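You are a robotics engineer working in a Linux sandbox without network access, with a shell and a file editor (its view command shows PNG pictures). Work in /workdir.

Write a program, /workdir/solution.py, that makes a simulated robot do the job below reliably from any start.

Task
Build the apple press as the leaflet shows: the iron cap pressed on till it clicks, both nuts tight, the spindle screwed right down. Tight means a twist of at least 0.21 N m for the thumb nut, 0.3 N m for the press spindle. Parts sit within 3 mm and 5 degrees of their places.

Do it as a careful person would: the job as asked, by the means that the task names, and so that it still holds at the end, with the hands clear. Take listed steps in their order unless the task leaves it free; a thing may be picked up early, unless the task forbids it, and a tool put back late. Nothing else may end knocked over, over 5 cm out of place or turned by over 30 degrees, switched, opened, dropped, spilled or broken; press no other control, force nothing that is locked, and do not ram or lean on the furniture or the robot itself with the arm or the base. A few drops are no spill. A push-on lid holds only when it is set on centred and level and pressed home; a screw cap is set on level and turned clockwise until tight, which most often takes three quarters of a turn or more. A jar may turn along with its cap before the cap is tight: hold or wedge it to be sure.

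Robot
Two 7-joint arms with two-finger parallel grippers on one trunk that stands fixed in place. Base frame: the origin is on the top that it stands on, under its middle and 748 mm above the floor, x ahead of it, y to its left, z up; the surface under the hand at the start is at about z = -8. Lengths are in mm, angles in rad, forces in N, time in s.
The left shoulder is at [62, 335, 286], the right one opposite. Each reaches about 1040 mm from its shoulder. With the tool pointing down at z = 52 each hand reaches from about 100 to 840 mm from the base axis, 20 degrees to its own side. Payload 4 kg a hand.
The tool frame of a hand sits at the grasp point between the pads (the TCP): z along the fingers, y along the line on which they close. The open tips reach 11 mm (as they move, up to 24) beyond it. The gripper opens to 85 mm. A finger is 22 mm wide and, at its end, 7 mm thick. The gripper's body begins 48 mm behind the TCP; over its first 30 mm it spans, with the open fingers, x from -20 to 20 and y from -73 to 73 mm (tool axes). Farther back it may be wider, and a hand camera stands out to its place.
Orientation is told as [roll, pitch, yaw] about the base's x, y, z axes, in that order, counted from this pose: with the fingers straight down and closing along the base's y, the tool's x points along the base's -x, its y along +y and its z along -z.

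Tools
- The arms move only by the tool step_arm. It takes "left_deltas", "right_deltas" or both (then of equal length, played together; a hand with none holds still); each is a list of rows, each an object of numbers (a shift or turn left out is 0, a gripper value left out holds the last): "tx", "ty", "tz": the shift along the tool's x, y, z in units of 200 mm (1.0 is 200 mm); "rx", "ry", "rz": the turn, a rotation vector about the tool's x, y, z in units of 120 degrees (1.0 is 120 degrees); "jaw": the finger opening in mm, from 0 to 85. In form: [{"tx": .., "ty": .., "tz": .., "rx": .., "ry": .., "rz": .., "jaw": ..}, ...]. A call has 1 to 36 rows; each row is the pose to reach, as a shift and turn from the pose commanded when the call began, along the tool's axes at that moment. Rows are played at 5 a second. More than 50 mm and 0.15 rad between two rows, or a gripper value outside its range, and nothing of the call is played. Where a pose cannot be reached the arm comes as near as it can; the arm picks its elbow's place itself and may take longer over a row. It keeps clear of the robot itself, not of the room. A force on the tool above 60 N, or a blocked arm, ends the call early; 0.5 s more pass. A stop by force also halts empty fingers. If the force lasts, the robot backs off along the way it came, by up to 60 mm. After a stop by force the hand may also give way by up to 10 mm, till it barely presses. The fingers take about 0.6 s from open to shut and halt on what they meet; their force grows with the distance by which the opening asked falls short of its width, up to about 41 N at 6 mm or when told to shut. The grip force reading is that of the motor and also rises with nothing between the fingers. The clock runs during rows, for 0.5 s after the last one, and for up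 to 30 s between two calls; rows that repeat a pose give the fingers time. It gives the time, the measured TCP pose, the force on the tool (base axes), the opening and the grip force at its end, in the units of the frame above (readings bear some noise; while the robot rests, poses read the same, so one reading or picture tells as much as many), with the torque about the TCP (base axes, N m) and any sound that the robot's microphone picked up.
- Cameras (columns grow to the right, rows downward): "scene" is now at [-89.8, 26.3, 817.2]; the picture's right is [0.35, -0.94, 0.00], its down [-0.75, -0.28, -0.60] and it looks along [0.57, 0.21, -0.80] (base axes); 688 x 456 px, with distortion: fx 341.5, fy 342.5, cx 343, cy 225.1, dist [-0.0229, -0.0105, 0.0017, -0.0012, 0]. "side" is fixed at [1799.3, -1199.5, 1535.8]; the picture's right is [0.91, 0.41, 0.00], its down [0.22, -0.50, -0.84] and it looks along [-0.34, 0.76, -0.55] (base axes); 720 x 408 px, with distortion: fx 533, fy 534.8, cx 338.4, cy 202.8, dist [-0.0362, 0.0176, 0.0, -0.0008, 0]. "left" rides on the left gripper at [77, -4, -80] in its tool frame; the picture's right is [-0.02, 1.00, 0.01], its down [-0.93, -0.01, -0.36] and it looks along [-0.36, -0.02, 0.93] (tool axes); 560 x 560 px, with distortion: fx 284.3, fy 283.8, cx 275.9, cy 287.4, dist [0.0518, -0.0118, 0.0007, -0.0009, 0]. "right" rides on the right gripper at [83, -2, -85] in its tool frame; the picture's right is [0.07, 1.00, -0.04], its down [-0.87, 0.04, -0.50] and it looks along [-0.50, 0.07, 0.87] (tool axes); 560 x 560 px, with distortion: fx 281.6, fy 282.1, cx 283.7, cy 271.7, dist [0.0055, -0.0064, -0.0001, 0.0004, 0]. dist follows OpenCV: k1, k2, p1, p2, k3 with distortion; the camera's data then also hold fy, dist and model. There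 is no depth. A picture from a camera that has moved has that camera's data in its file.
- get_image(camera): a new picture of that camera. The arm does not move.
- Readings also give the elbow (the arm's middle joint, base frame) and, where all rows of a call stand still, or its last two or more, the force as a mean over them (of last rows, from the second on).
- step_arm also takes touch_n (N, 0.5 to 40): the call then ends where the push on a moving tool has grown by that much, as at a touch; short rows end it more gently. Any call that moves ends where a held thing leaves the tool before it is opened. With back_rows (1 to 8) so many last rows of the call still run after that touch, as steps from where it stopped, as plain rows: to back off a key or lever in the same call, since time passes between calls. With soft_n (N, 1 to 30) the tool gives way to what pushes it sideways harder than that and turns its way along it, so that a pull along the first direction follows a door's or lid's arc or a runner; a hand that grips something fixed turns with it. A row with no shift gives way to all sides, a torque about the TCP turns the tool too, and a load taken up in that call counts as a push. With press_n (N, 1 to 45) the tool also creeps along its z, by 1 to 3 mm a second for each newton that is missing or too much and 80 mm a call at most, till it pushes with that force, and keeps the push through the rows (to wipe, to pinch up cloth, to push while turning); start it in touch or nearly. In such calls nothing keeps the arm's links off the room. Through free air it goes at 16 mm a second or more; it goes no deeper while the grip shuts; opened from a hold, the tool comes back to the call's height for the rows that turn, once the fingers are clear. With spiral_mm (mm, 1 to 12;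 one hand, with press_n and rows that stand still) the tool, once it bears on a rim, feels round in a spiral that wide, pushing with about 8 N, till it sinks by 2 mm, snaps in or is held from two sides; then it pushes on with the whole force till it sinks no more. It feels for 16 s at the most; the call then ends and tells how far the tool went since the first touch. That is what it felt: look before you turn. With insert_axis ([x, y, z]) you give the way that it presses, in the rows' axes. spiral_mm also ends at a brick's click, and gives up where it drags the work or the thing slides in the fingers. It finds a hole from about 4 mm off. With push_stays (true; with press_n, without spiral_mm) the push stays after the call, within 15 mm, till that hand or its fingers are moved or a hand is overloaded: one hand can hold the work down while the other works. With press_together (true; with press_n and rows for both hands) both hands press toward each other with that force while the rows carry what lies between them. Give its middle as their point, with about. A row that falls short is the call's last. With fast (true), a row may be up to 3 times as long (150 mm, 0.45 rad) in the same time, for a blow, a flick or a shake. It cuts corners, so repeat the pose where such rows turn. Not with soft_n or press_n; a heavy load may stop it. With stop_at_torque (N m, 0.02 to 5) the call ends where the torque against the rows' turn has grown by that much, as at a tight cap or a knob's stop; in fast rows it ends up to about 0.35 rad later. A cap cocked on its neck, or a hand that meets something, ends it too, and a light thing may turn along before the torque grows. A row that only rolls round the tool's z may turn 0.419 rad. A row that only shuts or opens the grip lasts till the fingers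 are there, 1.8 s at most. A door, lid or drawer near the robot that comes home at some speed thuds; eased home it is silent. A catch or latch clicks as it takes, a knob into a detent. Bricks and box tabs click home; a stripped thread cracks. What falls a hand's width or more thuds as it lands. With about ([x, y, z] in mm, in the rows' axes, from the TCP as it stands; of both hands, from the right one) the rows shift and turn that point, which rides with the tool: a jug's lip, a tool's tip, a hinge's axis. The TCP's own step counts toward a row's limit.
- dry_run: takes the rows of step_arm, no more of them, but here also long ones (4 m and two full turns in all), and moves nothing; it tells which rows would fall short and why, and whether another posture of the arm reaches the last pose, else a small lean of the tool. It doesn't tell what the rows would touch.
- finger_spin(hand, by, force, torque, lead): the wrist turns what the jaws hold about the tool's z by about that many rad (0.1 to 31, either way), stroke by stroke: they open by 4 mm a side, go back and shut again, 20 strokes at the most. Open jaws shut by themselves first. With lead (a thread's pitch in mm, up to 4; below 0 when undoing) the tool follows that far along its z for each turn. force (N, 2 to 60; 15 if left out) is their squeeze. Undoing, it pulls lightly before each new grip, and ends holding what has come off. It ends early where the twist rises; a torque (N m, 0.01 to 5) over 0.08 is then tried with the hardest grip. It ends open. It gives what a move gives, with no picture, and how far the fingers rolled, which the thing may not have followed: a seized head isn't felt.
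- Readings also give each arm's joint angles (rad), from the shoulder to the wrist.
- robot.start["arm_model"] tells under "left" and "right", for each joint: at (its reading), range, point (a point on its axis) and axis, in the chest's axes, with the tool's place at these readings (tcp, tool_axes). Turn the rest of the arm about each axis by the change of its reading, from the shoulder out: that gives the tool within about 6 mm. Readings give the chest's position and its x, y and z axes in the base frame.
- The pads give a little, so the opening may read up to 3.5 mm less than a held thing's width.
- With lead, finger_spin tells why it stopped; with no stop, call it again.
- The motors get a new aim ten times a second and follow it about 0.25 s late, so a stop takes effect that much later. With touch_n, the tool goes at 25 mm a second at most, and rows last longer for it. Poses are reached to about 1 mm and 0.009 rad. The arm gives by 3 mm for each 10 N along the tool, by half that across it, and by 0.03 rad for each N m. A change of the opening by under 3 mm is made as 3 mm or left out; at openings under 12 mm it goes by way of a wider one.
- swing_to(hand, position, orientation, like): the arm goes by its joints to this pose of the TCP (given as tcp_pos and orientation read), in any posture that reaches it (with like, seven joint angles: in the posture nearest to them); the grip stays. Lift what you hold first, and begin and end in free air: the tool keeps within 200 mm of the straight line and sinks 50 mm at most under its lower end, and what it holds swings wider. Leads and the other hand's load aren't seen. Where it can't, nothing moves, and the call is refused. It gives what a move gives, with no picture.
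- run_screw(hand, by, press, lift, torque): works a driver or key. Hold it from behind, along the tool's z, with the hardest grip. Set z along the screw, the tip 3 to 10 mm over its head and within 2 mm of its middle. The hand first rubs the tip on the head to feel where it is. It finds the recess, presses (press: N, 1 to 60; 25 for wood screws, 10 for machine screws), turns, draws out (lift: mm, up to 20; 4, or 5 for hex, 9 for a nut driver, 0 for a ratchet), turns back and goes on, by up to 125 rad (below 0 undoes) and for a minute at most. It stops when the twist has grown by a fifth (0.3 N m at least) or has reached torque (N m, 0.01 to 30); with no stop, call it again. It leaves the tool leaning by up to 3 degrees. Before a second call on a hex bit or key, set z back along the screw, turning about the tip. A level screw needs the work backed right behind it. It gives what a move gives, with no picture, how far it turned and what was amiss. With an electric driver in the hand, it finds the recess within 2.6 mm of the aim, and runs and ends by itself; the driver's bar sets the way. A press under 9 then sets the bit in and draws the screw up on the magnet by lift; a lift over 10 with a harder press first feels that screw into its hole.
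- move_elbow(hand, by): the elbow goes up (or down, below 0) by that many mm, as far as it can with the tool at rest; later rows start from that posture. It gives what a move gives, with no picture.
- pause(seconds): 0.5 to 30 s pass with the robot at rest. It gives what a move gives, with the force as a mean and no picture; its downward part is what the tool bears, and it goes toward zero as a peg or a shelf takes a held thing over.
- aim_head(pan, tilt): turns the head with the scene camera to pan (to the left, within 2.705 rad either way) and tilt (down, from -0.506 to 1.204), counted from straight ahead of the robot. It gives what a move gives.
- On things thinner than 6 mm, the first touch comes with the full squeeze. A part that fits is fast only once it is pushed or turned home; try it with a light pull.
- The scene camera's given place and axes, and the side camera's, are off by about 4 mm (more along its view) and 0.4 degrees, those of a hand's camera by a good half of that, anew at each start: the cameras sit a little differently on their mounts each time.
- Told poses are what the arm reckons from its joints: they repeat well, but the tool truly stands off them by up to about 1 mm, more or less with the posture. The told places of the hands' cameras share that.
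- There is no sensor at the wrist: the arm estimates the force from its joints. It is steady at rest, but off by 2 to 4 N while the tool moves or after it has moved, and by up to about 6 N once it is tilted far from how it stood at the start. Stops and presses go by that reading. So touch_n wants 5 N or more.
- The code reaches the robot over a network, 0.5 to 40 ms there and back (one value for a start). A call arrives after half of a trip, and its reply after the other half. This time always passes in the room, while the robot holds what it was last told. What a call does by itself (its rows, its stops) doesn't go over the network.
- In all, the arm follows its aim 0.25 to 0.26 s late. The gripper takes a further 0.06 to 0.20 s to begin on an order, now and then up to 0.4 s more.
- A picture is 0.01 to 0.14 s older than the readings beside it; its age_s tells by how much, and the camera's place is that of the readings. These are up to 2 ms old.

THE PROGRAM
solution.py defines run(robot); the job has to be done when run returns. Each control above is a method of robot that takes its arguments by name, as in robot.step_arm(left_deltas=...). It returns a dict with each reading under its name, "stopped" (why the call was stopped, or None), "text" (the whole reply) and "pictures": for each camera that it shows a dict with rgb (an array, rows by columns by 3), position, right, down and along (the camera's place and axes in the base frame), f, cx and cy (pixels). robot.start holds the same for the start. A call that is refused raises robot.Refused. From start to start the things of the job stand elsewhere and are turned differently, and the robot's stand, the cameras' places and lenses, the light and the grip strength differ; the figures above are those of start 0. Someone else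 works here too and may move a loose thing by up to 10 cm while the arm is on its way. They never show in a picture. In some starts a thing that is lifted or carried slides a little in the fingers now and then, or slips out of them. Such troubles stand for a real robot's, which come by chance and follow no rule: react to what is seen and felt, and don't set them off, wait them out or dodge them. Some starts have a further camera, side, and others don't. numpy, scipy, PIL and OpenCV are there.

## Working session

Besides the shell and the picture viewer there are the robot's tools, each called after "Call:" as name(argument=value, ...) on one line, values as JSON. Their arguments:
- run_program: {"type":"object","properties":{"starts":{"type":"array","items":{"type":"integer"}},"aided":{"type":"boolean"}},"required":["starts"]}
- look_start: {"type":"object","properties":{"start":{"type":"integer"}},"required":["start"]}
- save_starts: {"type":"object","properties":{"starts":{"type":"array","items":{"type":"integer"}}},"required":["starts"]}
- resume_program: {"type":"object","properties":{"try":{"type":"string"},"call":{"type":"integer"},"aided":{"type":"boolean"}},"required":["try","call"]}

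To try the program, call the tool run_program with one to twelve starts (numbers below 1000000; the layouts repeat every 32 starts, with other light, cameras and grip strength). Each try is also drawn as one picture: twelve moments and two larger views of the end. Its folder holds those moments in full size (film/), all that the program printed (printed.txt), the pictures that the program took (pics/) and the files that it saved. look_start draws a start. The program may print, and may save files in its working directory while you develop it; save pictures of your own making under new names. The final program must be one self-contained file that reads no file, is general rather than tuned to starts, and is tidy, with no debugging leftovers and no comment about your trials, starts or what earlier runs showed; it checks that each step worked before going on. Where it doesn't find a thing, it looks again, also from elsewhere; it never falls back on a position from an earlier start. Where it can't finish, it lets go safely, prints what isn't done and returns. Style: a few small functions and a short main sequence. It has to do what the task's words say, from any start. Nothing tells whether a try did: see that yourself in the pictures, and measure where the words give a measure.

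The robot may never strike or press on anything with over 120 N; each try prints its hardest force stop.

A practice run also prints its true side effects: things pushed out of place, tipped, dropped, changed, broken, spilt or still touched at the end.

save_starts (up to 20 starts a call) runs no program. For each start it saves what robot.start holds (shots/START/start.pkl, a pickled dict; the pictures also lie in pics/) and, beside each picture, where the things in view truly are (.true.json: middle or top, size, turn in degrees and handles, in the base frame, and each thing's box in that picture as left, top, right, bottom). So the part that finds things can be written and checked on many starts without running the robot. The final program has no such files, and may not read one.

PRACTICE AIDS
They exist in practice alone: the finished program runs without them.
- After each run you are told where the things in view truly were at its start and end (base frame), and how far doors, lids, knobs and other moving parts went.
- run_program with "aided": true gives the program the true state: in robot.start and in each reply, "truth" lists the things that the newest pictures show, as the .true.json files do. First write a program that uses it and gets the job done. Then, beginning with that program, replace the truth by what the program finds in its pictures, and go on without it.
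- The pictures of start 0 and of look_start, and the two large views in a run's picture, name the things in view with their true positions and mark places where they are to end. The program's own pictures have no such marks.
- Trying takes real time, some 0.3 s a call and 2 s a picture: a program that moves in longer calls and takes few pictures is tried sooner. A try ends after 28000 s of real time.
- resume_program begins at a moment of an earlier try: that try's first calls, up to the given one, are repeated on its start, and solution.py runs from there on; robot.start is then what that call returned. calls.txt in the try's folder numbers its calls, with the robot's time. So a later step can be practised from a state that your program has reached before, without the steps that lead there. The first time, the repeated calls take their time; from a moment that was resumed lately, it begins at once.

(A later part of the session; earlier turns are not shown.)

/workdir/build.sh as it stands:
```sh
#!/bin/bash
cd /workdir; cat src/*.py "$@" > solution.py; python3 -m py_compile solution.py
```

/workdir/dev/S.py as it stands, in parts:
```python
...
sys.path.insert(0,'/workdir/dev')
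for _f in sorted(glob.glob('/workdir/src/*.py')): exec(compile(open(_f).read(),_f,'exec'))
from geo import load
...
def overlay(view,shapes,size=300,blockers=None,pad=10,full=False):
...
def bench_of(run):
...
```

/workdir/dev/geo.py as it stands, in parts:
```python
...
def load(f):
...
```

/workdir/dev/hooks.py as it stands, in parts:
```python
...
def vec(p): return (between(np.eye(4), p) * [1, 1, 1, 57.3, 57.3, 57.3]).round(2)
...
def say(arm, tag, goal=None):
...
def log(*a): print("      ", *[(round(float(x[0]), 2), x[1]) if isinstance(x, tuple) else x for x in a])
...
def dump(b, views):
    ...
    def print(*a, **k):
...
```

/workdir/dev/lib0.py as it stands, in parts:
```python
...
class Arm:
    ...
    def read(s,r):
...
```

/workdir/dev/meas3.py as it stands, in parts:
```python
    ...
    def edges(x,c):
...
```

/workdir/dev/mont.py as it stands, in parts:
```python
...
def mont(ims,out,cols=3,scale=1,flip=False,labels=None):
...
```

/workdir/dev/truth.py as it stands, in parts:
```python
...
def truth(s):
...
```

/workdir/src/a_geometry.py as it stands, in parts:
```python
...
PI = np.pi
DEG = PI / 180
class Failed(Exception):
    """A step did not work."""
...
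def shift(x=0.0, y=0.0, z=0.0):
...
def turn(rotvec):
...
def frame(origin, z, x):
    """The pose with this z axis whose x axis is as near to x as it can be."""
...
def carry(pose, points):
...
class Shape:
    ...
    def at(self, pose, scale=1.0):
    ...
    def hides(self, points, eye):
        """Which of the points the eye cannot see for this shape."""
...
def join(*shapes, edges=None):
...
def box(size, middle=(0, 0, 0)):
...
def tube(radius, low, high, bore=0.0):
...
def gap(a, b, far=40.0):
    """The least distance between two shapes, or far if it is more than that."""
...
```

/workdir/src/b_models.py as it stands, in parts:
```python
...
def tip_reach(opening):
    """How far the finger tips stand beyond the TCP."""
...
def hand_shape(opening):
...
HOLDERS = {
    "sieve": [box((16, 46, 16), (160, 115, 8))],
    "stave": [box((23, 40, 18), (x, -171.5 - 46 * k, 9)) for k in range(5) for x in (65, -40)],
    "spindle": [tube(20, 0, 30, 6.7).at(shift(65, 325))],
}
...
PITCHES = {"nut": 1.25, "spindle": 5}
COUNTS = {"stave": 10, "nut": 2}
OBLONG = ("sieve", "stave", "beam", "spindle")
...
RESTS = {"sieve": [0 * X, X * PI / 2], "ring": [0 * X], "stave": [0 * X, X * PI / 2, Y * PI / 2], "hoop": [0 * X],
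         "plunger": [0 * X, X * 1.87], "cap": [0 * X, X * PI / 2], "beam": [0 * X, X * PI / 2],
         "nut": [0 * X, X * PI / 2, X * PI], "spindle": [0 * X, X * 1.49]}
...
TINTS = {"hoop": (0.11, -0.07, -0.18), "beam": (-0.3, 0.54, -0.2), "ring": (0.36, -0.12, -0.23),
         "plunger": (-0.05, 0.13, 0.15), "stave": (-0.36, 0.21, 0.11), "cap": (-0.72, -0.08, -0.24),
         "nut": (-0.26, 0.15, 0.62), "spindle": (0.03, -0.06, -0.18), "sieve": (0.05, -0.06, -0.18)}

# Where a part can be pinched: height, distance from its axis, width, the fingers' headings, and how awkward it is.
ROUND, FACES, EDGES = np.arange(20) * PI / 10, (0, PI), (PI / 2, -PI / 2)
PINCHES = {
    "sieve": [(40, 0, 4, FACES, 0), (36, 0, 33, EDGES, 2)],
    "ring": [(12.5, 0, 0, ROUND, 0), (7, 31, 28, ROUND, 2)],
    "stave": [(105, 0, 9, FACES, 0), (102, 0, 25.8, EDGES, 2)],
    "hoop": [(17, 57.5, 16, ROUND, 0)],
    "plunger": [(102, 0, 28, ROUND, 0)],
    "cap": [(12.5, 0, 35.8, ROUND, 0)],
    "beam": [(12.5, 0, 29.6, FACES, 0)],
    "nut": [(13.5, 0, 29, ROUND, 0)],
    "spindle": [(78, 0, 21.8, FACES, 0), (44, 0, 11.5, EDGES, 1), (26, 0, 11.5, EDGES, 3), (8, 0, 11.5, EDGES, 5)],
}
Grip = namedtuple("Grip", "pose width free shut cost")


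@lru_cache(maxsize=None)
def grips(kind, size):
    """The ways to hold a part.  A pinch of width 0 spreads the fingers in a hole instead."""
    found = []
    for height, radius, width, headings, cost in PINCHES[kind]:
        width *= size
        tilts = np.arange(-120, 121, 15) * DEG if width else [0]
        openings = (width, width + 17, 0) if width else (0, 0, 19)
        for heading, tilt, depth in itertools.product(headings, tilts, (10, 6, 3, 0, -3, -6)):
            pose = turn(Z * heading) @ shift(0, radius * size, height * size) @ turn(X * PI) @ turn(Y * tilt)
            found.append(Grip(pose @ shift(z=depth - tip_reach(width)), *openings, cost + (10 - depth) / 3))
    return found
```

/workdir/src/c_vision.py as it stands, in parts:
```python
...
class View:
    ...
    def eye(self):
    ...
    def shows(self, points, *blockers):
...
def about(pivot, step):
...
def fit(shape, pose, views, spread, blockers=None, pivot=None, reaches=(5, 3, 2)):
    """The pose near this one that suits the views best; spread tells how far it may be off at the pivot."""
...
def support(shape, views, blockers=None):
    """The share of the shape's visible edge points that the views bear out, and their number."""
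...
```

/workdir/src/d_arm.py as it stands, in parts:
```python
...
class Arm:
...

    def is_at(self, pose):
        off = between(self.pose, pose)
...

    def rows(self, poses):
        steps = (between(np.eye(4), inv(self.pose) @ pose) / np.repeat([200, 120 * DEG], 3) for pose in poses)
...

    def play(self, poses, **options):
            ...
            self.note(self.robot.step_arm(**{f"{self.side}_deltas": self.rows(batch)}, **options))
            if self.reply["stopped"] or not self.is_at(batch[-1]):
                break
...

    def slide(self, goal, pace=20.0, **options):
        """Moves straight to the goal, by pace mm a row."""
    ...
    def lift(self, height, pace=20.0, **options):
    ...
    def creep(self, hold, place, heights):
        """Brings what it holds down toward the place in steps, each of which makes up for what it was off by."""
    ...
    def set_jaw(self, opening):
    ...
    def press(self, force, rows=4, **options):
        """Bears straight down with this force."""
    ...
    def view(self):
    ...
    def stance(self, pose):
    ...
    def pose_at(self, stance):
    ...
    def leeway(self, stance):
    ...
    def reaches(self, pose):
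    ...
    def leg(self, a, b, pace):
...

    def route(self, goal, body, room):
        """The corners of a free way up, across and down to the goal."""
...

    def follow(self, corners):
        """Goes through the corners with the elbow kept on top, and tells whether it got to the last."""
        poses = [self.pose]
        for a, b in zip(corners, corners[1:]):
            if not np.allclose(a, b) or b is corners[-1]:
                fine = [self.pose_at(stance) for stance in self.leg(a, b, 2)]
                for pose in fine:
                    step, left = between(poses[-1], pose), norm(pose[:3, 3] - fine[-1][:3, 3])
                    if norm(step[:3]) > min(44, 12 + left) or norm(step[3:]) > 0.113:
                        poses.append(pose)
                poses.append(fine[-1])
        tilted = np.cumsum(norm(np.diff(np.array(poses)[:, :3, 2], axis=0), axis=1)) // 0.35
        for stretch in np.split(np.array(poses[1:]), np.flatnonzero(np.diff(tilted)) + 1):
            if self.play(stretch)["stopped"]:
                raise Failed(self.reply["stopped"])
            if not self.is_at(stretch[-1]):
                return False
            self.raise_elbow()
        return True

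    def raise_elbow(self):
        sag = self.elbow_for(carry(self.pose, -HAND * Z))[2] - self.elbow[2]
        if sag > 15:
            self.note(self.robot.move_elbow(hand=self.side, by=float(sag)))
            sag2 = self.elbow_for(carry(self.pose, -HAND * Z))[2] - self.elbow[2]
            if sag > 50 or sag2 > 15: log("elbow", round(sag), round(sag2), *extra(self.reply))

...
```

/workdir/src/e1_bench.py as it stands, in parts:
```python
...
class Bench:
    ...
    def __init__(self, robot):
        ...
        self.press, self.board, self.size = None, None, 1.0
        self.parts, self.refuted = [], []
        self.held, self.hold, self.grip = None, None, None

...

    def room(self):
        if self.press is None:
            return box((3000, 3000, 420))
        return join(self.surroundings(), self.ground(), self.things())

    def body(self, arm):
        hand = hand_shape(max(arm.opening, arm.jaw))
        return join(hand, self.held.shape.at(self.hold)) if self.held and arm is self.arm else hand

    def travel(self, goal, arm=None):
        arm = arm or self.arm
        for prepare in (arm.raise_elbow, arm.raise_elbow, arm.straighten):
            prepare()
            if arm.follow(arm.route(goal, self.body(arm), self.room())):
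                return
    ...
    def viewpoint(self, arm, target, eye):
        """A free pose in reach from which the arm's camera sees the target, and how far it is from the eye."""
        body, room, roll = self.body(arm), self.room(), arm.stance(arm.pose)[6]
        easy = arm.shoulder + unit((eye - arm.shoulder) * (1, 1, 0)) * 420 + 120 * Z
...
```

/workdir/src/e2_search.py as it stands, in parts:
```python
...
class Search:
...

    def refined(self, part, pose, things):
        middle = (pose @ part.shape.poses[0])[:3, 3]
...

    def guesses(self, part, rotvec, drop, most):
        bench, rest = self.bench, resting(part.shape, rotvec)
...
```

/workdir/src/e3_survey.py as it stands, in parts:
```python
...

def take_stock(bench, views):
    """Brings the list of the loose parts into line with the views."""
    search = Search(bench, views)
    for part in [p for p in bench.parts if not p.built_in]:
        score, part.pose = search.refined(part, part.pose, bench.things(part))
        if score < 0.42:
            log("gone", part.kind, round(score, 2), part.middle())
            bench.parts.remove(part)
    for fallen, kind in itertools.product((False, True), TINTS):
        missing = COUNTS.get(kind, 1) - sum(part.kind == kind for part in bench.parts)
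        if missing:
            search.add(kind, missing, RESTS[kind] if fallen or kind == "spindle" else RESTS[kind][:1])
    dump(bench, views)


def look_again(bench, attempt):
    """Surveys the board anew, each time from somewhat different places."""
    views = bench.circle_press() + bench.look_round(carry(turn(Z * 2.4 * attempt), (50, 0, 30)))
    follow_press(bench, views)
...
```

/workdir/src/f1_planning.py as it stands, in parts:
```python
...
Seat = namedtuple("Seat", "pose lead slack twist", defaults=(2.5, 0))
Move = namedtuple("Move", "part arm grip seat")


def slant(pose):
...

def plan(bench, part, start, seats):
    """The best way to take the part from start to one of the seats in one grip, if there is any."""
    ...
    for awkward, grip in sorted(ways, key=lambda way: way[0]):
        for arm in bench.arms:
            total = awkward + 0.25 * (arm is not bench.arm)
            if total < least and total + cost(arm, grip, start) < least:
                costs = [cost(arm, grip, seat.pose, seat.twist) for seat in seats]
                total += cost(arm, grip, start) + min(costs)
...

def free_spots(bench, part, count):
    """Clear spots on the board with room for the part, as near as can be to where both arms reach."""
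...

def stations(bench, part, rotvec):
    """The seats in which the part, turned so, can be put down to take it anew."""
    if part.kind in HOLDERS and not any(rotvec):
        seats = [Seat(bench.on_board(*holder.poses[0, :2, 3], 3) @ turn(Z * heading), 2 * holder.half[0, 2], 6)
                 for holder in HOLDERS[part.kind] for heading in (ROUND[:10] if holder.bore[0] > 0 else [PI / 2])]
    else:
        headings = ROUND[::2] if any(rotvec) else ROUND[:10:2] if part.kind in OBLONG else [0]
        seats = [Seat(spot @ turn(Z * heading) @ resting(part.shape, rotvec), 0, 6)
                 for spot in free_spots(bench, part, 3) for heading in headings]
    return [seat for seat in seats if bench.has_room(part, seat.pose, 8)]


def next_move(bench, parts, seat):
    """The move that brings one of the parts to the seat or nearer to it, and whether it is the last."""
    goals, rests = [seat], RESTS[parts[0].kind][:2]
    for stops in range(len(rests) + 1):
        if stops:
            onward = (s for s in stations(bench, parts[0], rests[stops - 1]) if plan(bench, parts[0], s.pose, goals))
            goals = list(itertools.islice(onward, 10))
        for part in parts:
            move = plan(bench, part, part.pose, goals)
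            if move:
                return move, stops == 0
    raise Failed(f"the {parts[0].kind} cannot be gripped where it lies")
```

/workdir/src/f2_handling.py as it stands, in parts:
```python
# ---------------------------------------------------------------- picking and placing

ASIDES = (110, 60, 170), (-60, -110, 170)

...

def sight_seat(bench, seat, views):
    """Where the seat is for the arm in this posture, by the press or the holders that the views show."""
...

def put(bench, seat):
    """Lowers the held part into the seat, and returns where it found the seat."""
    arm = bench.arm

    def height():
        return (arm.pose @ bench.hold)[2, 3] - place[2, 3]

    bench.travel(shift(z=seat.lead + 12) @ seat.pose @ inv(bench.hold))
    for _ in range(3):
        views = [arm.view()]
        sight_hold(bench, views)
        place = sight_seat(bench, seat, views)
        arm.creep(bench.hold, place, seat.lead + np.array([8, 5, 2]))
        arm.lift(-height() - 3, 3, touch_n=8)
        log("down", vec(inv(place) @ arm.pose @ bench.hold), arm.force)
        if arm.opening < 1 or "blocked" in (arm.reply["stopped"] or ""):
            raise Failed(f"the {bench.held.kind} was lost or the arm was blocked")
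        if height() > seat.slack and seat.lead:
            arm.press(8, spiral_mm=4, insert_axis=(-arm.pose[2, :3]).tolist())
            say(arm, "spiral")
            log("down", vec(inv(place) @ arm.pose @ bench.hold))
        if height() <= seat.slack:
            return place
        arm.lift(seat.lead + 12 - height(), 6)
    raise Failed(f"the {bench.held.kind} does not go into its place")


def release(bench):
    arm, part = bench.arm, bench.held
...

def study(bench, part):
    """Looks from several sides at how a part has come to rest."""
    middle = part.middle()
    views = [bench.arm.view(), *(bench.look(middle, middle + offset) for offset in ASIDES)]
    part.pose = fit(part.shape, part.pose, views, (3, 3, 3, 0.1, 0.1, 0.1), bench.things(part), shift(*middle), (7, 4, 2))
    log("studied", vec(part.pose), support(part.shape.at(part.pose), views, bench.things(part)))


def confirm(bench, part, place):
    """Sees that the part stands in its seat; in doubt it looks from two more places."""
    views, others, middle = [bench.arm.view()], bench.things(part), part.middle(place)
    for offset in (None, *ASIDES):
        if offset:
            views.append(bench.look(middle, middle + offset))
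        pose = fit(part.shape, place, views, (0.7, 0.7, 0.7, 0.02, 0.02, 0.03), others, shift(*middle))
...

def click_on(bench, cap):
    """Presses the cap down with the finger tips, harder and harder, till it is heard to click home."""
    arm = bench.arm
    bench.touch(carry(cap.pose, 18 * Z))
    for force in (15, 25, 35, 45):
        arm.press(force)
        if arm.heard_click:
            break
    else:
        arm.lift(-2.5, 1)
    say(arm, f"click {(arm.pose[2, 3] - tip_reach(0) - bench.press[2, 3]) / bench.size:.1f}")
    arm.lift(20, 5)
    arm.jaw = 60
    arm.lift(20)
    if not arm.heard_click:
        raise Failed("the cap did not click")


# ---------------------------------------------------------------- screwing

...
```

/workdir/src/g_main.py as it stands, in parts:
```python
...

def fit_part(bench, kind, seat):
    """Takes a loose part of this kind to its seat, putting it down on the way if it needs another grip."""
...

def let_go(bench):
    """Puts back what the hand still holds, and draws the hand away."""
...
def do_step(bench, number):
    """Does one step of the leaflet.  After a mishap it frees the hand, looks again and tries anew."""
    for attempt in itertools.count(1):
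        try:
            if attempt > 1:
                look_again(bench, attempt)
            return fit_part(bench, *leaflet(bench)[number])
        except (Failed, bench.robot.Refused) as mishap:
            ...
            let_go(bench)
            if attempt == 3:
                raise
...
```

View /workdir/view/a.png

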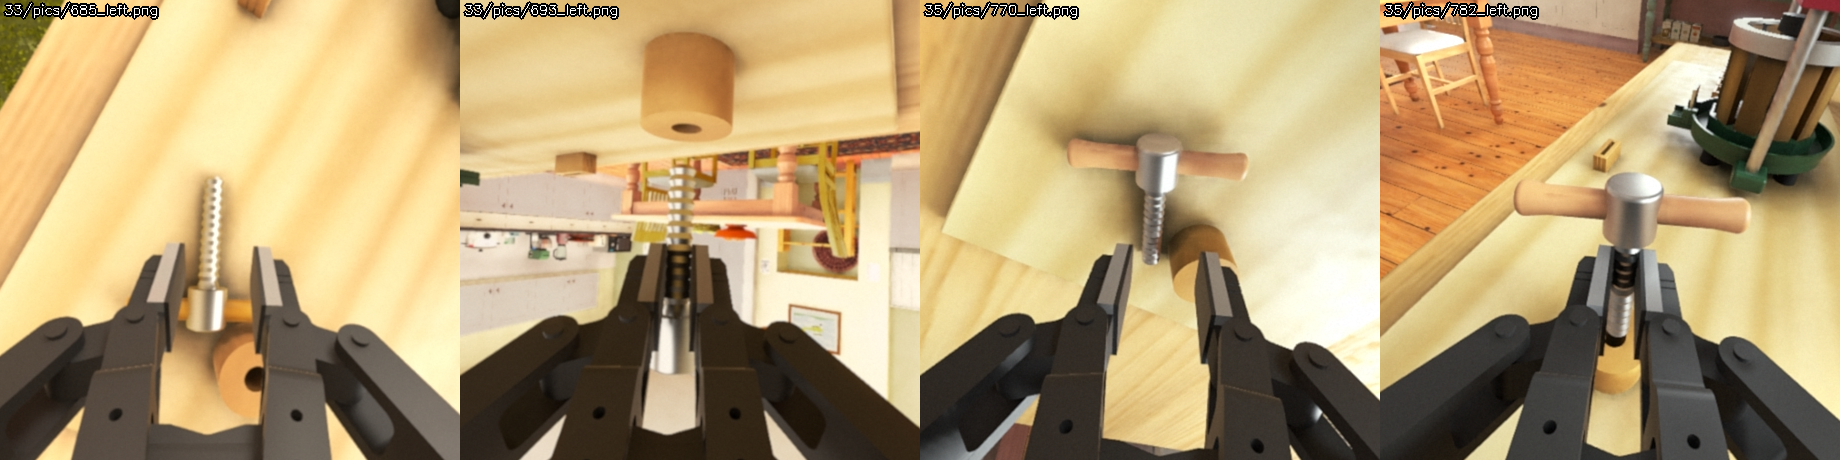

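```bash
cd /workdir && rm -rf src_old2 && cp -r src src_old2 && python3 - <<'E'
import re
def sub(f, a, b, n=1):
    p='/workdir/src/'+f; s=open(p).read()
    assert s.count(a)>=1, (f, a)
    open(p,'w').write(s.replace(a,b,n))
def between(f, start, end, new):
    p='/workdir/src/'+f; s=open(p).read()
    i=s.index(start); j=s.index(end,i) if end else len(s)
    open(p,'w').write(s[:i]+new+s[j:])
open('/workdir/dev/ed.py','w').write('''
def sub(f, a, b, n=1):
    import glob
    p=glob.glob('/workdir/src/'+f+'*')[0]; s=open(p).read()
    assert s.count(a)>=1, (f, a)
    open(p,'w').write(s.replace(a,b,n))
def span(f, start, end, new):
    import glob
    p=glob.glob('/workdir/src/'+f+'*')[0]; s=open(p).read()
    i=s.index(start); j=s.index(end,i) if end else len(s)
    open(p,'w').write(s[:i]+new+s[j:])
''')
import sys; sys.path.insert(0,'dev')
from ed import *
span('b_', '# Where a part can be pinched', None, '''# Where a part can be pinched: height, distance from its axis, width, the fingers' headings,
# how far the tips must at least reach beyond that point, and how awkward it is.
ROUND, FACES, EDGES = np.arange(20) * PI / 10, (0, PI), (PI / 2, -PI / 2)
SHAFT = np.add.outer(EDGES, (0, 0.1, -0.1, 0.35, -0.35)).ravel()
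PINCHES = {
    "sieve": [(40, 0, 4, FACES, 5, 0), (36, 0, 33, EDGES, 0, 2)],
    "ring": [(12.5, 0, 0, ROUND, 8, 0), (5, 29.5, 31, ROUND, 0, 1)],
    "stave": [(105, 0, 9, FACES, 0, 0), (102, 0, 25.8, EDGES, 0, 2)],
    "hoop": [(17, 57.5, 16, ROUND, 5, 0)],
    "plunger": [(102, 0, 28, ROUND, 5, 0)],
    "cap": [(12.5, 0, 35.8, ROUND, 3, 0)],
    "beam": [(12.5, 0, 29.6, FACES, 3, 0)],
    "nut": [(13.5, 0, 29, ROUND, 5, 0)],
    "spindle": [(78, 0, 21.8, FACES, 5, 0), (50, 0, 11.5, SHAFT, 4, 1), (40, 0, 11.5, SHAFT, 4, 2)],
}
Grip = namedtuple("Grip", "pose width free shut cost")


@lru_cache(maxsize=None)
def grips(kind, size):
    """The ways to hold a part.  A pinch of width 0 spreads the fingers in a hole instead."""
    found = []
    for height, radius, width, headings, bite, cost in PINCHES[kind]:
        width *= size
        tilts = np.r_[-120:121:15, -85, 85] * DEG if width else [0]
        openings = (width, width + 17, 0) if width else (0, 0, 19)
        depths = [depth for depth in (10, 8, 7, 6, 5, 4, 3, 0.5) if depth >= bite]
        for heading, tilt, depth in itertools.product(headings, tilts, depths):
            pose = turn(Z * heading) @ shift(0, radius * size, height * size) @ turn(X * PI) @ turn(Y * tilt)
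            found.append(Grip(pose @ shift(z=depth - tip_reach(width)), *openings, cost + (10 - depth) / 3))
    return found


''')
span('d_', '    def is_at', '    def rows', '''    def is_at(self, pose, slack):
        off = between(self.pose, pose)
        return max(norm(off[:3]), 170 * norm(off[3:])) < slack

''')
sub('d_','not self.is_at(batch[-1]):','not self.is_at(batch[-1], 12):')
span('d_', '    def route', '    def follow', '''    def way_up(self, pose, height, body, room):
        """Stances that lead from the pose up to the height: straight, or after a step up, back or aside."""
        start, clear = self.stance(pose), self.clearance(pose, body, room)
        need = min(14, 0.6 * clear, clear - 1)
        for length, direction in ((0, Z), *itertools.product((50, 100, 160), (Z, -pose[:3, 2], X, -X, Y, -Y))):
            step = self.stance(shift(*length * direction) @ pose)
            way = [start, step, self.raised(step, height)]
            if (self.leeway(step) >= min(self.leeway(start), 0)
                    and all(self.leg_is_free(a, b, body, room, need) for a, b in zip(way, way[1:]))):
                return way
        return None

    def route(self, goal, body, room, hazards):
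        """The corners of a free way up, across and down to the goal; if it can be, across above the hazards."""
        ends, lowest = (self.pose, goal), min(self.pose[2, 3], goal[2, 3])
        heights = np.arange(lowest, max(lowest + 1, 470), 25)
        for across, height in itertools.product(((join(room, hazards), 18), (room, 6)), heights):
            if self.leg_is_free(*(self.raised(self.stance(end), height) for end in ends), body, *across):
                up, down = (self.way_up(end, height, body, room) for end in ends)
                if up and down and self.leg_is_free(up[-1], down[-1], body, *across):
                    return up + down[::-1]
        raise Failed("no free way for the arm")

''')
span('d_', '    def follow', '    def raise_elbow', '''    def follow(self, corners):
        """Goes through the corners with the elbow kept on top, and tells whether it got to the last."""
        poses = [self.pose]
        for a, b in zip(corners, corners[1:]):
            if not np.allclose(a, b) or b is corners[-1]:
                fine = [self.pose_at(stance) for stance in self.leg(a, b, 2)]
                for pose in fine:
                    step, left = between(poses[-1], pose), norm(pose[:3, 3] - fine[-1][:3, 3])
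                    if norm(step[:3]) > min(44, 12 + left) or norm(step[3:]) > 0.113:
                        poses.append(pose)
                poses.append(fine[-1])
        tilted = np.cumsum(norm(np.diff(np.array(poses)[:, :3, 2], axis=0), axis=1)) // 0.35
        for stretch in np.split(np.array(poses[1:]), np.flatnonzero(np.diff(tilted)) + 1):
            if self.play(stretch)["stopped"]:
                raise Failed(self.reply["stopped"])
            if not self.is_at(stretch[-1], 12):
                return False
            if not self.is_at(stretch[-1], 3):
                self.slide(stretch[-1])
            self.raise_elbow()
            if not self.is_at(stretch[-1], 3.5):
                return False
        return True

''')
span('e1', '    def room(self)', '    def body', '''    def room(self):
        if self.press is None:
            return box((3000, 3000, 420))
        return join(self.surroundings(), self.ground(), self.things())

    def hazards(self):
        """Where a part may have come to stand unseen: anywhere on the table, and in the beam."""
        table = box((3000, 3000, 250))
        if any(part.built_in and part.kind == "beam" for part in self.parts):
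            return join(table, tube(45, 0, 265).at(self.press))
        return table

''')
sub('e1','self.body(arm), self.room())):','self.body(arm), self.room(), self.hazards())):')
sub('e1','body, room, roll = self.body(arm), self.room(), arm.stance(arm.pose)[6]','body, room, roll = self.body(arm), join(self.room(), self.hazards()), arm.stance(arm.pose)[6]')
sub('e1','self.parts, self.refuted = [], []','self.parts, self.refuted, self.tried = [], [], []')
E
grep -n "refused\|Refused" runs/019*/printed.txt | head -5; grep -h "travel off" runs/019*/printed.txt | sed 's/  */ /g' | cut -c1-200 | head; grep -h -m1 -o "the commanded pose[^']*" runs/019_start33/printed.txt | head -1
```

```text
 12.3 travel off [-2.04 1.22 -3.3 0.33 -0.04 -0.31] f [ 0.3 -0.8 0.1] t [ 0.13 0.18 -0.09] o 85.3 0.1 []
 115.6 travel off [495.76 505.72 -98.3 2.53 -19.8 71.43] f [-0.4 0.4 -0.5] t [ 0.1 -0.16 0.19] o 85.1 0.0 []
 785.5 travel off [-3.44 0.32 -4.9 0.23 0.08 -0.33] f [-0.6 2.6 -1.1] t [-0.22 0.01 0.11] o 45.5 0.1 []
 152.1 travel off [72.86 6.62 -7.3 -1.04 -1.82 8.58] f [-0.2 0.5 -0.5] t [-0.18 -0.02 0.02] o 85.2 0.0 []
 378.0 travel off [ 3.96 -1.78 -1. -0.11 -0.17 0.51] f [ 0.9 0. -0.3] t [-0.01 0.23 -0.03] o 25.7 0.0 []
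 436.5 travel off [ 2.46 1.68 2.8 0.1 0.14 -0.19] f [ 0.2 -1. 0.3] t [ 0.09 -0.2 0.11] o 25.7 0.0 []
 590.3 travel off [501.56 422.02 -77.8 -1.71 -19.65 66.44] f [ 0.5 1.5 -1.1] t [-0.33 0.04 -0.13] o 85.2 0.0 []
the commanded pose is now the measured one
```

```bash
cd /workdir && python3 - <<'E'
import sys; sys.path.insert(0,'dev')
from ed import *
span('e2', '    def refined', '    def guesses', '''    def refined(self, part, pose, things, lean=0.1):
        """The score and the pose of the part's best fit near this pose."""
        middle = (pose @ part.shape.poses[0])[:3, 3]
        views = sorted((v for v in self.views if v.shows(middle[None])[0]), key=lambda v: norm(v.eye - middle))[:6]
        pose = fit(part.shape, pose, views, (3, 3, 3, lean, lean, 0.1), things, shift(*middle), (7, 4, 2))
        doubts = sum(kind == part.kind and norm(place - part.middle(pose)) < 5 for kind, place in self.bench.refuted)
        return support(part.shape.at(pose), views, things)[0] * self.likeness(part, [pose])[0] * 0.7 ** doubts, pose

    def polished(self, part, pose, things, tries):
        """Like refined, but it also tries so many other leans, and prefers a part that stands upright."""
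        best = self.refined(part, pose, things)
        for a in np.arange(tries) * 2.4:
            lean = about(shift(*(best[1] @ part.shape.poses[0])[:3, 3]), np.r_[0, 0, 0, np.cos(a), np.sin(a), 0] / 9)
            best = max(best, self.refined(part, lean @ best[1], things), key=lambda found: found[0])
        score, pose = best
        if pose[2, 2] > 0.98:
            upright = self.refined(part, frame(part.middle(pose), Z, pose[:3, 0]) @ shift(*-part.centre), things, 0)
            if upright[0] > score - 0.04:
                return upright
        return best

''')
span('e2', '    def add', None, '''    def add(self, kind, count, rests, hints):
        """Adds up to so many parts of this kind to the bench, resting in one of these ways or posed as hinted."""
        bench, probe = self.bench, Part(kind, np.eye(4), self.bench.size)
        things, poses = bench.things(), list(hints)
        for rotvec, drop in itertools.product(rests, (0, 10)):
            poses += self.guesses(probe, rotvec, drop, 2 * count + 3)
        found = sorted((self.refined(probe, pose, things) for pose in poses), key=lambda f: -f[0])[:3 * count + 1]
        found = [self.polished(probe, pose, things, 12 * (rank < 2)) for rank, (_, pose) in enumerate(found)]
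        for score, pose in sorted(found, key=lambda f: -f[0]):
            if count and score > 0.27 and bench.has_room(probe, pose, -2):
                bench.parts.append(Part(kind, pose, bench.size))
                count -= 1
                if kind != "stave" or score < 0.5 or not count: log("found", kind, round(score, 2), vec(pose).round())


''')
span('e3', 'def take_stock', 'def look_again', '''def take_stock(bench, views):
    """Brings the list of the loose parts into line with the views."""
    search, doubtful = Search(bench, views), []
    for part in [p for p in bench.parts if not p.built_in]:
        score, part.pose = search.polished(part, part.pose, bench.things(part), 0)
        if score < 0.45:
            log("gone", part.kind, round(score, 2), part.middle())
            bench.parts.remove(part)
            doubtful.append(part)
    for fallen, kind in itertools.product((False, True), TINTS):
        missing = COUNTS.get(kind, 1) - sum(part.kind == kind for part in bench.parts)
        hints = [part.pose for part in doubtful if part.kind == kind]
        if missing:
            search.add(kind, missing, RESTS[kind][:None if fallen or hints or kind == "spindle" else 1], hints)
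    dump(bench, views)


''')
span('f1', 'def plan(', 'def free_spots', '''class Planner:
    """Chooses the arm and the grip with which to move a part."""

    def __init__(self, bench, part):
        self.bench, self.part, self.known = bench, part, {}
        self.things, self.ground = join(bench.surroundings(), bench.things(part)), bench.ground()

    def trouble(self, arm, grip, pose):
        """How cramped, far off and hard to see the grip on the part at this pose is."""
        tool, hand = pose @ grip.pose, hand_shape(grip.width).at(pose @ grip.pose)
        leeway = min(arm.leeway(arm.stance(p)) for p in (tool, hover(tool), shift(z=45) @ tool))
        clear = leeway > 0 and gap(hand, self.ground, 3) > 1 and arm.clearance(tool, hand_shape(grip.free), self.things)
        if clear <= 0:
            return np.inf
        hidden = join(hand, self.things).hides(carry(pose, self.part.shape.edges[::4, :3]), (tool @ arm.mount)[:3, 3])
        failures = sum(used is arm and norm(between(tool, other) * np.repeat([1, 40], 3)) < 15
                       for used, other in self.bench.tried)
        return 10 / (leeway + 15) + 3 / (clear + 1.5) + hidden.mean() + 0.5 * failures ** 2

    def cost(self, arm, grip, pose, twist=0):
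        tool = pose @ grip.pose
        if slant(tool) > 1.6 or twist and not can_screw(arm, tool, pose):
            return np.inf
        key = arm, grip.width, *tool.round(2).ravel()
        if key not in self.known:
            self.known[key] = self.trouble(arm, grip, pose)
        return self.known[key]

    def is_possible(self, start, move):
        """Whether the hand fits round the part, and can come and go at both ends of the move."""
        _, arm, grip, seat = move
        empty, loaded = hand_shape(grip.free), join(hand_shape(grip.width), self.part.shape.at(inv(grip.pose)))
        room, first, last = join(self.things, self.ground), start @ grip.pose, seat.pose @ grip.pose
        ends = ((hover(first), empty), (shift(z=LIFT) @ first, loaded),
                (hover(last), empty), (shift(z=seat.lead + ABOVE) @ last, loaded))
        return gap(hand_shape(grip.width + 3).at(grip.pose), self.part.shape, 3) > 0.5 and all(
            arm.reaches(pose) and arm.clearance(pose, body, room) > -2 and arm.way_up(pose, 330, body, room)
            for pose, body in ends)

    def best(self, start, seats):
        """The best way to take the part from start to one of the seats in one grip, if there is any."""
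        bench, part = self.bench, self.part
        seats = [seat._replace(pose=seat.pose @ turn(Z * heading))
                 for seat in seats for heading in (FACES if part.kind in OBLONG else ROUND)]
        ups, options = np.array([start[2, :3], *(seat.pose[2, :3] for seat in seats)]), grips(part.kind, bench.size)
        slants = np.arccos(np.clip(-np.array([grip.pose[:3, 2] for grip in options]) @ ups.T, -1, 1))
        awkward = slants[:, 0] + slants[:, 1:].min(1, initial=np.inf) + [grip.cost for grip in options]
        least, best = np.inf, None
        for k, arm in itertools.product(np.argsort(awkward), bench.arms):
            total = awkward[k] + 0.25 * (arm is not bench.arm)
            if total < least and (total := total + self.cost(arm, options[k], start)) < least:
                totals = [total + self.cost(arm, options[k], seat.pose, seat.twist) for seat in seats]
                for n in np.argsort(totals)[:3]:
                    move = Move(part, arm, options[k], seats[n])
                    if totals[n] < least and self.is_possible(start, move):
                        least, best = totals[n], move
        return best


''')
sub('f1','Move = namedtuple("Move", "part arm grip seat")\n','Move = namedtuple("Move", "part arm grip seat")\nLIFT, ABOVE = 32, 12\n')
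span('f1', 'def stations', None, '''def stations(bench, part, rotvec):
    """The seats in which the part, turned so, can be put down to take it anew."""
    if part.kind == "spindle" and not any(rotvec):
        return [Seat(bench.spot(z=181) @ turn(Z * heading), 15, 6) for heading in ROUND[:10]]
    if part.kind in HOLDERS and not any(rotvec):
        seats = [Seat(bench.on_board(*holder.poses[0, :2, 3], 3) @ turn(Z * PI / 2), 2 * holder.half[0, 2], 6)
                 for holder in HOLDERS[part.kind]]
    else:
        headings = ROUND[::2] if any(rotvec) else ROUND[:10:2] if part.kind in OBLONG else [0]
        seats = [Seat(spot @ turn(Z * heading) @ resting(part.shape, rotvec), 0, 6)
                 for spot in free_spots(bench, part, 3) for heading in headings]
    return [seat for seat in seats if bench.has_room(part, seat.pose, 8)]


def next_move(bench, parts, seat):
    """The move that brings one of the parts to the seat or nearer to it, and whether it is the last."""
    goals, rests, planners = [seat], RESTS[parts[0].kind][:2], [Planner(bench, part) for part in parts]
    for stops in range(len(rests) + 1):
        if stops:
            onward = (s for s in stations(bench, parts[0], rests[stops - 1]) if planners[0].best(s.pose, goals))
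            goals = list(itertools.islice(onward, 10))
        for planner in planners:
            move = planner.best(planner.part.pose, goals)
            if move:
                return move, stops == 0
    raise Failed(f"the {parts[0].kind} cannot be gripped where it lies")


''')
span('f2', 'ASIDES =', 'def sight_seat', '''ASIDES = (130, 70, 230), (-70, -130, 230)


def grasp(bench, move):
    part, arm, grip, _ = move
    bench.use(arm)
    bench.tried.append((arm, part.pose @ grip.pose))
    arm.jaw = grip.free
    bench.travel(hover(part.pose @ grip.pose))
    views, others = [arm.view()], bench.things(part)
    lean = 0.03 if part.kind == "spindle" else 0.005
    pose = fit(part.shape, part.pose, views, (2, 2, 0.2, lean, lean, 0.05), others, shift(*part.middle()), (8, 4, 2))
    log("pregrasp", vec(inv(part.pose) @ pose), support(part.shape.at(pose), views, others))
    if support(part.shape.at(pose), views, others)[0] < 0.35:
        bench.refuted.append((part.kind, part.middle()))
        raise Failed(f"the {part.kind} is no longer where it was")
    part.pose, goal = pose, pose @ grip.pose
    arm.slide((goal + hover(goal)) / 2, 8)
    arm.slide(goal, touch_n=10)
    say(arm, "at", goal)
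    if arm.pose[2, 3] > goal[2, 3] + 3:
        raise Failed(f"the fingers met something beside the {part.kind}")
    arm.set_jaw(grip.shut)
    say(arm, "shut %.1f" % grip.width, goal)
    if grip.width and abs(arm.opening - grip.width) > 3.4:
        arm.set_jaw(max(grip.free, arm.opening + 8))
        raise Failed(f"the fingers missed the {part.kind}")
    bench.held, bench.hold, bench.grip = part, inv(grip.pose), grip


def sight_hold(bench, views, trust):
    """Measures how the held part sits in the fingers.  A slide has to show by more than trust to be believed."""
    arm, part, things = bench.arm, bench.held, bench.things()
    pads, found = arm.pose @ shift(z=14), []
    spin = 0.03 * np.abs(bench.hold[:3, 2]) * (part.kind == "spindle")
    spread = np.r_[1, 0.3, 1, spin + (0.003, 0.02, 0.005)]
    for slid in itertools.product((0, 3, -3), [0], (0, 3, 6, -3), [0], (0, 0.06, -0.06), [0]):
        pose = fit(part.shape, about(pads, np.array(slid)) @ arm.pose @ bench.hold, views, spread, things, pads, (4, 2))
        found.append((support(part.shape.at(pose), views, things)[0] - trust * any(slid), pose))
    pose = fit(part.shape, max(found, key=lambda f: f[0])[1], views, spread, things, pads, (3, 2))
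    score = support(part.shape.at(pose), views, things)[0]
    log("hold", vec(inv(pads) @ pose @ inv(bench.hold) @ shift(z=14)), round(score, 2), round(found[0][0], 2))
    if score < 0.3:
        raise Failed(f"the {part.kind} does not show in the fingers")
    bench.hold = inv(arm.pose) @ pose


''')
span('f2', 'def put', 'def release', '''def put(bench, seat):
    """Lowers the held part into the seat, and returns where it found the seat."""
    arm = bench.arm

    def height():
        return (arm.pose @ bench.hold)[2, 3] - place[2, 3]

    bench.travel(shift(z=seat.lead + ABOVE) @ seat.pose @ inv(bench.hold))
    for trust in (0.12, 0.04, 0):
        views = [arm.view()]
        sight_hold(bench, views, trust)
        place = sight_seat(bench, seat, views)
        arm.creep(bench.hold, place, seat.lead + np.array([8, 5, 2]))
        arm.lift(-height() - 3, 3, touch_n=8)
        log("down", vec(inv(place) @ arm.pose @ bench.hold), arm.force)
        if arm.opening < 1 or "blocked" in (arm.reply["stopped"] or ""):
            raise Failed(f"the {bench.held.kind} was lost or the arm was blocked")
        if height() > seat.slack and seat.lead:
            arm.press(8, spiral_mm=4, insert_axis=(-arm.pose[2, :3]).tolist())
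            say(arm, "spiral")
            log("down", vec(inv(place) @ arm.pose @ bench.hold))
        if height() <= seat.slack:
            return place
        arm.lift(seat.lead + ABOVE - height(), 6)
    raise Failed(f"the {bench.held.kind} does not go into its place")


''')
span('f2', 'def study', 'def confirm', '''def study(bench, part):
    """Looks from several sides at how a part rests."""
    middle = part.middle()
    views = [bench.look(middle, middle + offset, any_arm=True) for offset in ((-70, 100, 230), *ASIDES)]
    score, part.pose = Search(bench, views).polished(part, part.pose, bench.things(part), 12)
    log("studied", vec(part.pose), round(score, 2))


''')
sub('f2','''    views, others, middle = [bench.arm.view()], bench.things(part), part.middle(place)
''','''    views, others, middle = [bench.arm.view()], bench.things(part), part.middle(place)
    if part.kind in PITCHES:
        place = frame(place[:3, 3], Z, part.pose[:3, 0])
''')
span('f2', 'def click_on', '# ------', '''def click_on(bench, cap):
    """Presses the cap down with the finger tips, harder and harder, till it is heard to click home."""
    arm = bench.arm
    bench.touch(carry(cap.pose, 18 * Z))
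    for force in (15, 25, 35, 45):
        arm.press(force)
        if arm.heard_click:
            break
    else:
        arm.lift(-2.5, 1)
    say(arm, f"click {(arm.pose[2, 3] - tip_reach(0) - bench.press[2, 3]) / bench.size:.1f}")
    arm.lift(20, 5)
    arm.jaw = 60
    arm.lift(20)
    if not any(arm.heard_click for arm in bench.arms):
        raise Failed("the cap did not click")


''')
span('g_', 'def fit_part', 'def let_go', '''def is_in(part, seat):
    off = part.middle() - part.middle(seat.pose)
    return norm(off[:2]) < 1.5 and abs(off[2]) < 0.55 * seat.slack and part.pose[2, 2] > np.cos(3 * DEG)


def bring(bench, kind, seat):
    """Takes a loose part into the seat and keeps hold of it; if it needs another grip, it is put down on the way.

    Returns where the seat was found.
    """
    parts = [part for part in bench.parts if part.kind == kind and not part.built_in]
    if not parts:
        raise Failed(f"no loose {kind} is to be seen")
    if kind == "spindle":
        study(bench, parts[0])
    for _ in range(5):
        move, last = next_move(bench, sorted(parts, key=lambda part: norm(part.middle() - bench.press[:3, 3])), seat)
        print("==", kind, move.arm.side, round(slant(move.part.pose @ move.grip.pose) / DEG), round(slant(move.grip.pose) / DEG), round(move.grip.cost, 1), last)
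        grasp(bench, move)
        if is_in(move.part, seat):
            return move.seat.pose
        if bench.arm.lift(LIFT, 5, touch_n=18)["stopped"]:
            say(bench.arm, "lift")
            raise Failed(f"the {kind} did not come up")
        place = put(bench, move.seat)
        if last:
            bench.move_press(place @ inv(move.seat.pose) @ bench.press)
            return place
        release(bench)
        study(bench, move.part)
    raise Failed(f"the {kind} cannot be brought to its place")


def build_in(bench, kind, seat):
    place, part = bring(bench, kind, seat), bench.held
    try:
        if seat.twist:
            screw_down(bench, place, seat.twist)
    finally:
        release(bench)
    if kind == "cap":
        click_on(bench, part)
    confirm(bench, part, place)
    part.built_in = True


''')
sub('g_','return fit_part(bench','return build_in(bench')
sub('g_','attempt == 3','attempt == 5')
sub('g_','''    for attempt in itertools.count(1):
        try:''','''    for arm in bench.arms:
        arm.heard_click = False
    for attempt in itertools.count(1):
        try:''')
E
./build.sh dev/hooks.py && cd dev && (timeout 570 python3 t20.py 019_start32 019_start33 019_start34 019_start35 019_start36 019_start39 010_start13 011_start6 011_start14 011_start16 2>&1 | cut -c1-220)
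```

```text
start32 n=19 hoo.76 bea.37 rin.75 plu.53 sta.56 cap.78 nut.69 nut.59 spi.42 sie.57 [] 83s
start33 n=19 hoo.75 bea.52 rin.75 plu.53 sta.52 cap.68 nut.64 nut.58 spi.38 sie.5 [] 82s
start34 n=19 hoo.75 bea.69 rin.82 plu.63 sta.5 sta.46 cap.73 nut.44 nut.42 spi.4 sie.58 [] 83s
start35 n=19 hoo.61 bea.54 rin.65 plu.52 sta.5 sta.5 sta.49 sta.49 sta.48 sta.44 cap.61 nut.6 nut.5 spi.36 sie.44 [('plunger', (5.9))] 84s
start36 n=19 hoo.67 bea.53 rin.71 plu.53 sta.49 sta.49 cap.65 nut.52 nut.47 spi.37 sie.54 [('plunger', (6.1))] 81s
start39 n=19 hoo.66 bea.52 rin.73 plu.45 sta.34 cap.51 nut.63 nut.61 spi.44 sie.53 [('stave', (54.8)), ('plunger', (4.2))] 81s
start13 n=19 hoo.73 bea.61 rin.78 plu.58 sta.5 sta.49 sta.48 cap.69 nut.61 nut.57 spi.36 sie.52 [('plunger', (4.9))] 65s
start6 n=19 hoo.74 bea.57 rin.68 plu.52 sta.44 cap.65 nut.64 nut.57 spi.44 sie.53 [] 66s
start14 n=19 hoo.75 bea.64 rin.8 plu.52 sta.5 sta.45 cap.7 nut.52 nut.51 spi.43 sie.56 [('plunger', (5.7))] 70s
start16 n=19 hoo.81 bea.55 rin.75 plu.64 sta.57 cap.78 nut.7 nut.65 spi.57 sie.56 [('plunger', (6.4))] 75s
```

```bash
cd /workdir/dev && python3 - <<'E'
from S import *
for r in ('010_start13','011_start14','011_start16','019_start35'):
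    n=int(r.split('start')[1])
    print([t for t in truth(n%32) if 'plunger' in t['name']][0])
    print([vec(p) for k,p in pickle.load(open(f'../runs/{r}/parts.pkl','rb')) if k=='plunger'])
E
timeout 550 python3 t15.py 019_start32 019_start33 019_start34 019_start35 019_start36 019_start39 010_start13 011_start6 011_start14 011_start16
```

```text
{'name': 'wooden plunger', 'centre': [658.0, 431.0, 58.0], 'size': [86.0, 86.0, 112.0], 'yaw': 145.0, 'tilt': 11, 'foot_top_z': [-6.0, 122.0]}
[array([664.62, 424.29,   3.14,  -3.73,  -9.91, -49.49])]
{'name': 'wooden plunger', 'centre': [380.0, 692.0, 54.0], 'size': [84.0, 84.0, 109.0], 'yaw': -18.0, 'tilt': 10, 'foot_top_z': [-10.0, 117.0]}
[array([380.08, 682.07,   0.63,  -9.77,  -0.09,   5.13])]
{'name': 'wooden plunger', 'centre': [364.0, 472.0, 57.0], 'size': [85.0, 85.0, 110.0], 'yaw': 2.0, 'tilt': 13, 'foot_top_z': [-6.0, 121.0]}
[array([375.98, 471.91,   4.24,   0.13, -12.62,  -2.06])]
{'name': 'wooden plunger', 'centre': [311.0, 607.0, 56.0], 'size': [87.0, 87.0, 113.0], 'yaw': -123.0, 'tilt': 9, 'foot_top_z': [-9.0, 121.0]}
[array([310.86, 597.05,  -1.2 ,  -8.91,  -0.01,   5.53])]
start32 siL riLc1 stL stL stL stL stL stL stL stL stL stL hoL plL caL beL nuL nuL spL5/85c2>(8s) spL 27s
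start33 siL riLc1 stL stL stL stL stL stL stL stL stL stL hoL plL caL beL nuL nuL spindle:FAIL 46s
start34 siL riRc3>(7s) riRc1 stR stR stR stR stR stR stR stR stR15/15 stR hoR plR caRc1 beL30/30c1 nuL nuL spR2/85c2>(8s) spR 41s
start35 siL riLc1 stL stL stL stL stL stL stL stL stL stL hoL plL9/0 caL beR nuL nuL spL2/85c2>(7s) spL 30s
start36 siL riLc1 stL stL stL stL stL stL stR stL stR stR hoL plL10/0 caLc1 beR nuL nuL spL5/90c2>(7s) spL 30s
start39 siL riLc1 stL stL stL stL stL stL stL stL stLc2>(7s) stL stL hoL8/15 plL8/0 caL beL nuL nuL spL 43s
start13 siL riLc1 stL stL stL stL stL stL stL stL stL stL hoL plL10/0 caL26/30c1 beL nuL nuL spL12/85c2>(7s) spL 31s
start6 siL riLc1 stL stL stL stL stL stR stR stR stR stR hoR10/0 plL caLc1 beR nuL nuL spindle:FAIL 54s
start14 siL riLc1 stL stL stL stL stL stL stL stL stL stL hoL plL10/0 caLc1 beL nuL nuL spL3/85c2>(7s) spL 28s
start16 siL riL14/0c1 stL stL stL stL stL stL stR stR stR stR hoR plL2/15 caLc1 beR nuL nuL spL 26s
```

```bash
cd /workdir/dev && cat > t22.py <<'E'
from S import *
ims=[]
kind=sys.argv[1]
for r in sys.argv[2:]:
    b=bench_of(r); b.parts=[Part(k,p,b.size) for k,p in pickle.load(open(f'../runs/{r}/parts.pkl','rb'))]
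    p=[q for q in b.parts if q.kind==kind][0]
    print(r,(inv(b.board)@p.pose)[:3].round(2).tolist())
    V=sorted((v for v in b.views if v.shows(p.middle()[None])[0]),key=lambda v:norm(v.eye-p.middle()))[:3]
    ims+=[overlay(v,[p.shape.at(p.pose)],300,b.things(p),pad=25) for v in V]
mont(ims,'../view/a.png',6)
E
python3 t22.py spindle 019_start33 011_start6
```

```text
019_start33 [[-0.8, -0.06, -0.6, 107.59], [-0.59, -0.08, 0.8, 299.34], [-0.09, 1.0, 0.03, 8.96]]
011_start6 [[0.99, 0.1, -0.0, 36.94], [-0.01, 0.09, -1.0, 349.58], [-0.1, 0.99, 0.09, 5.01]]
```

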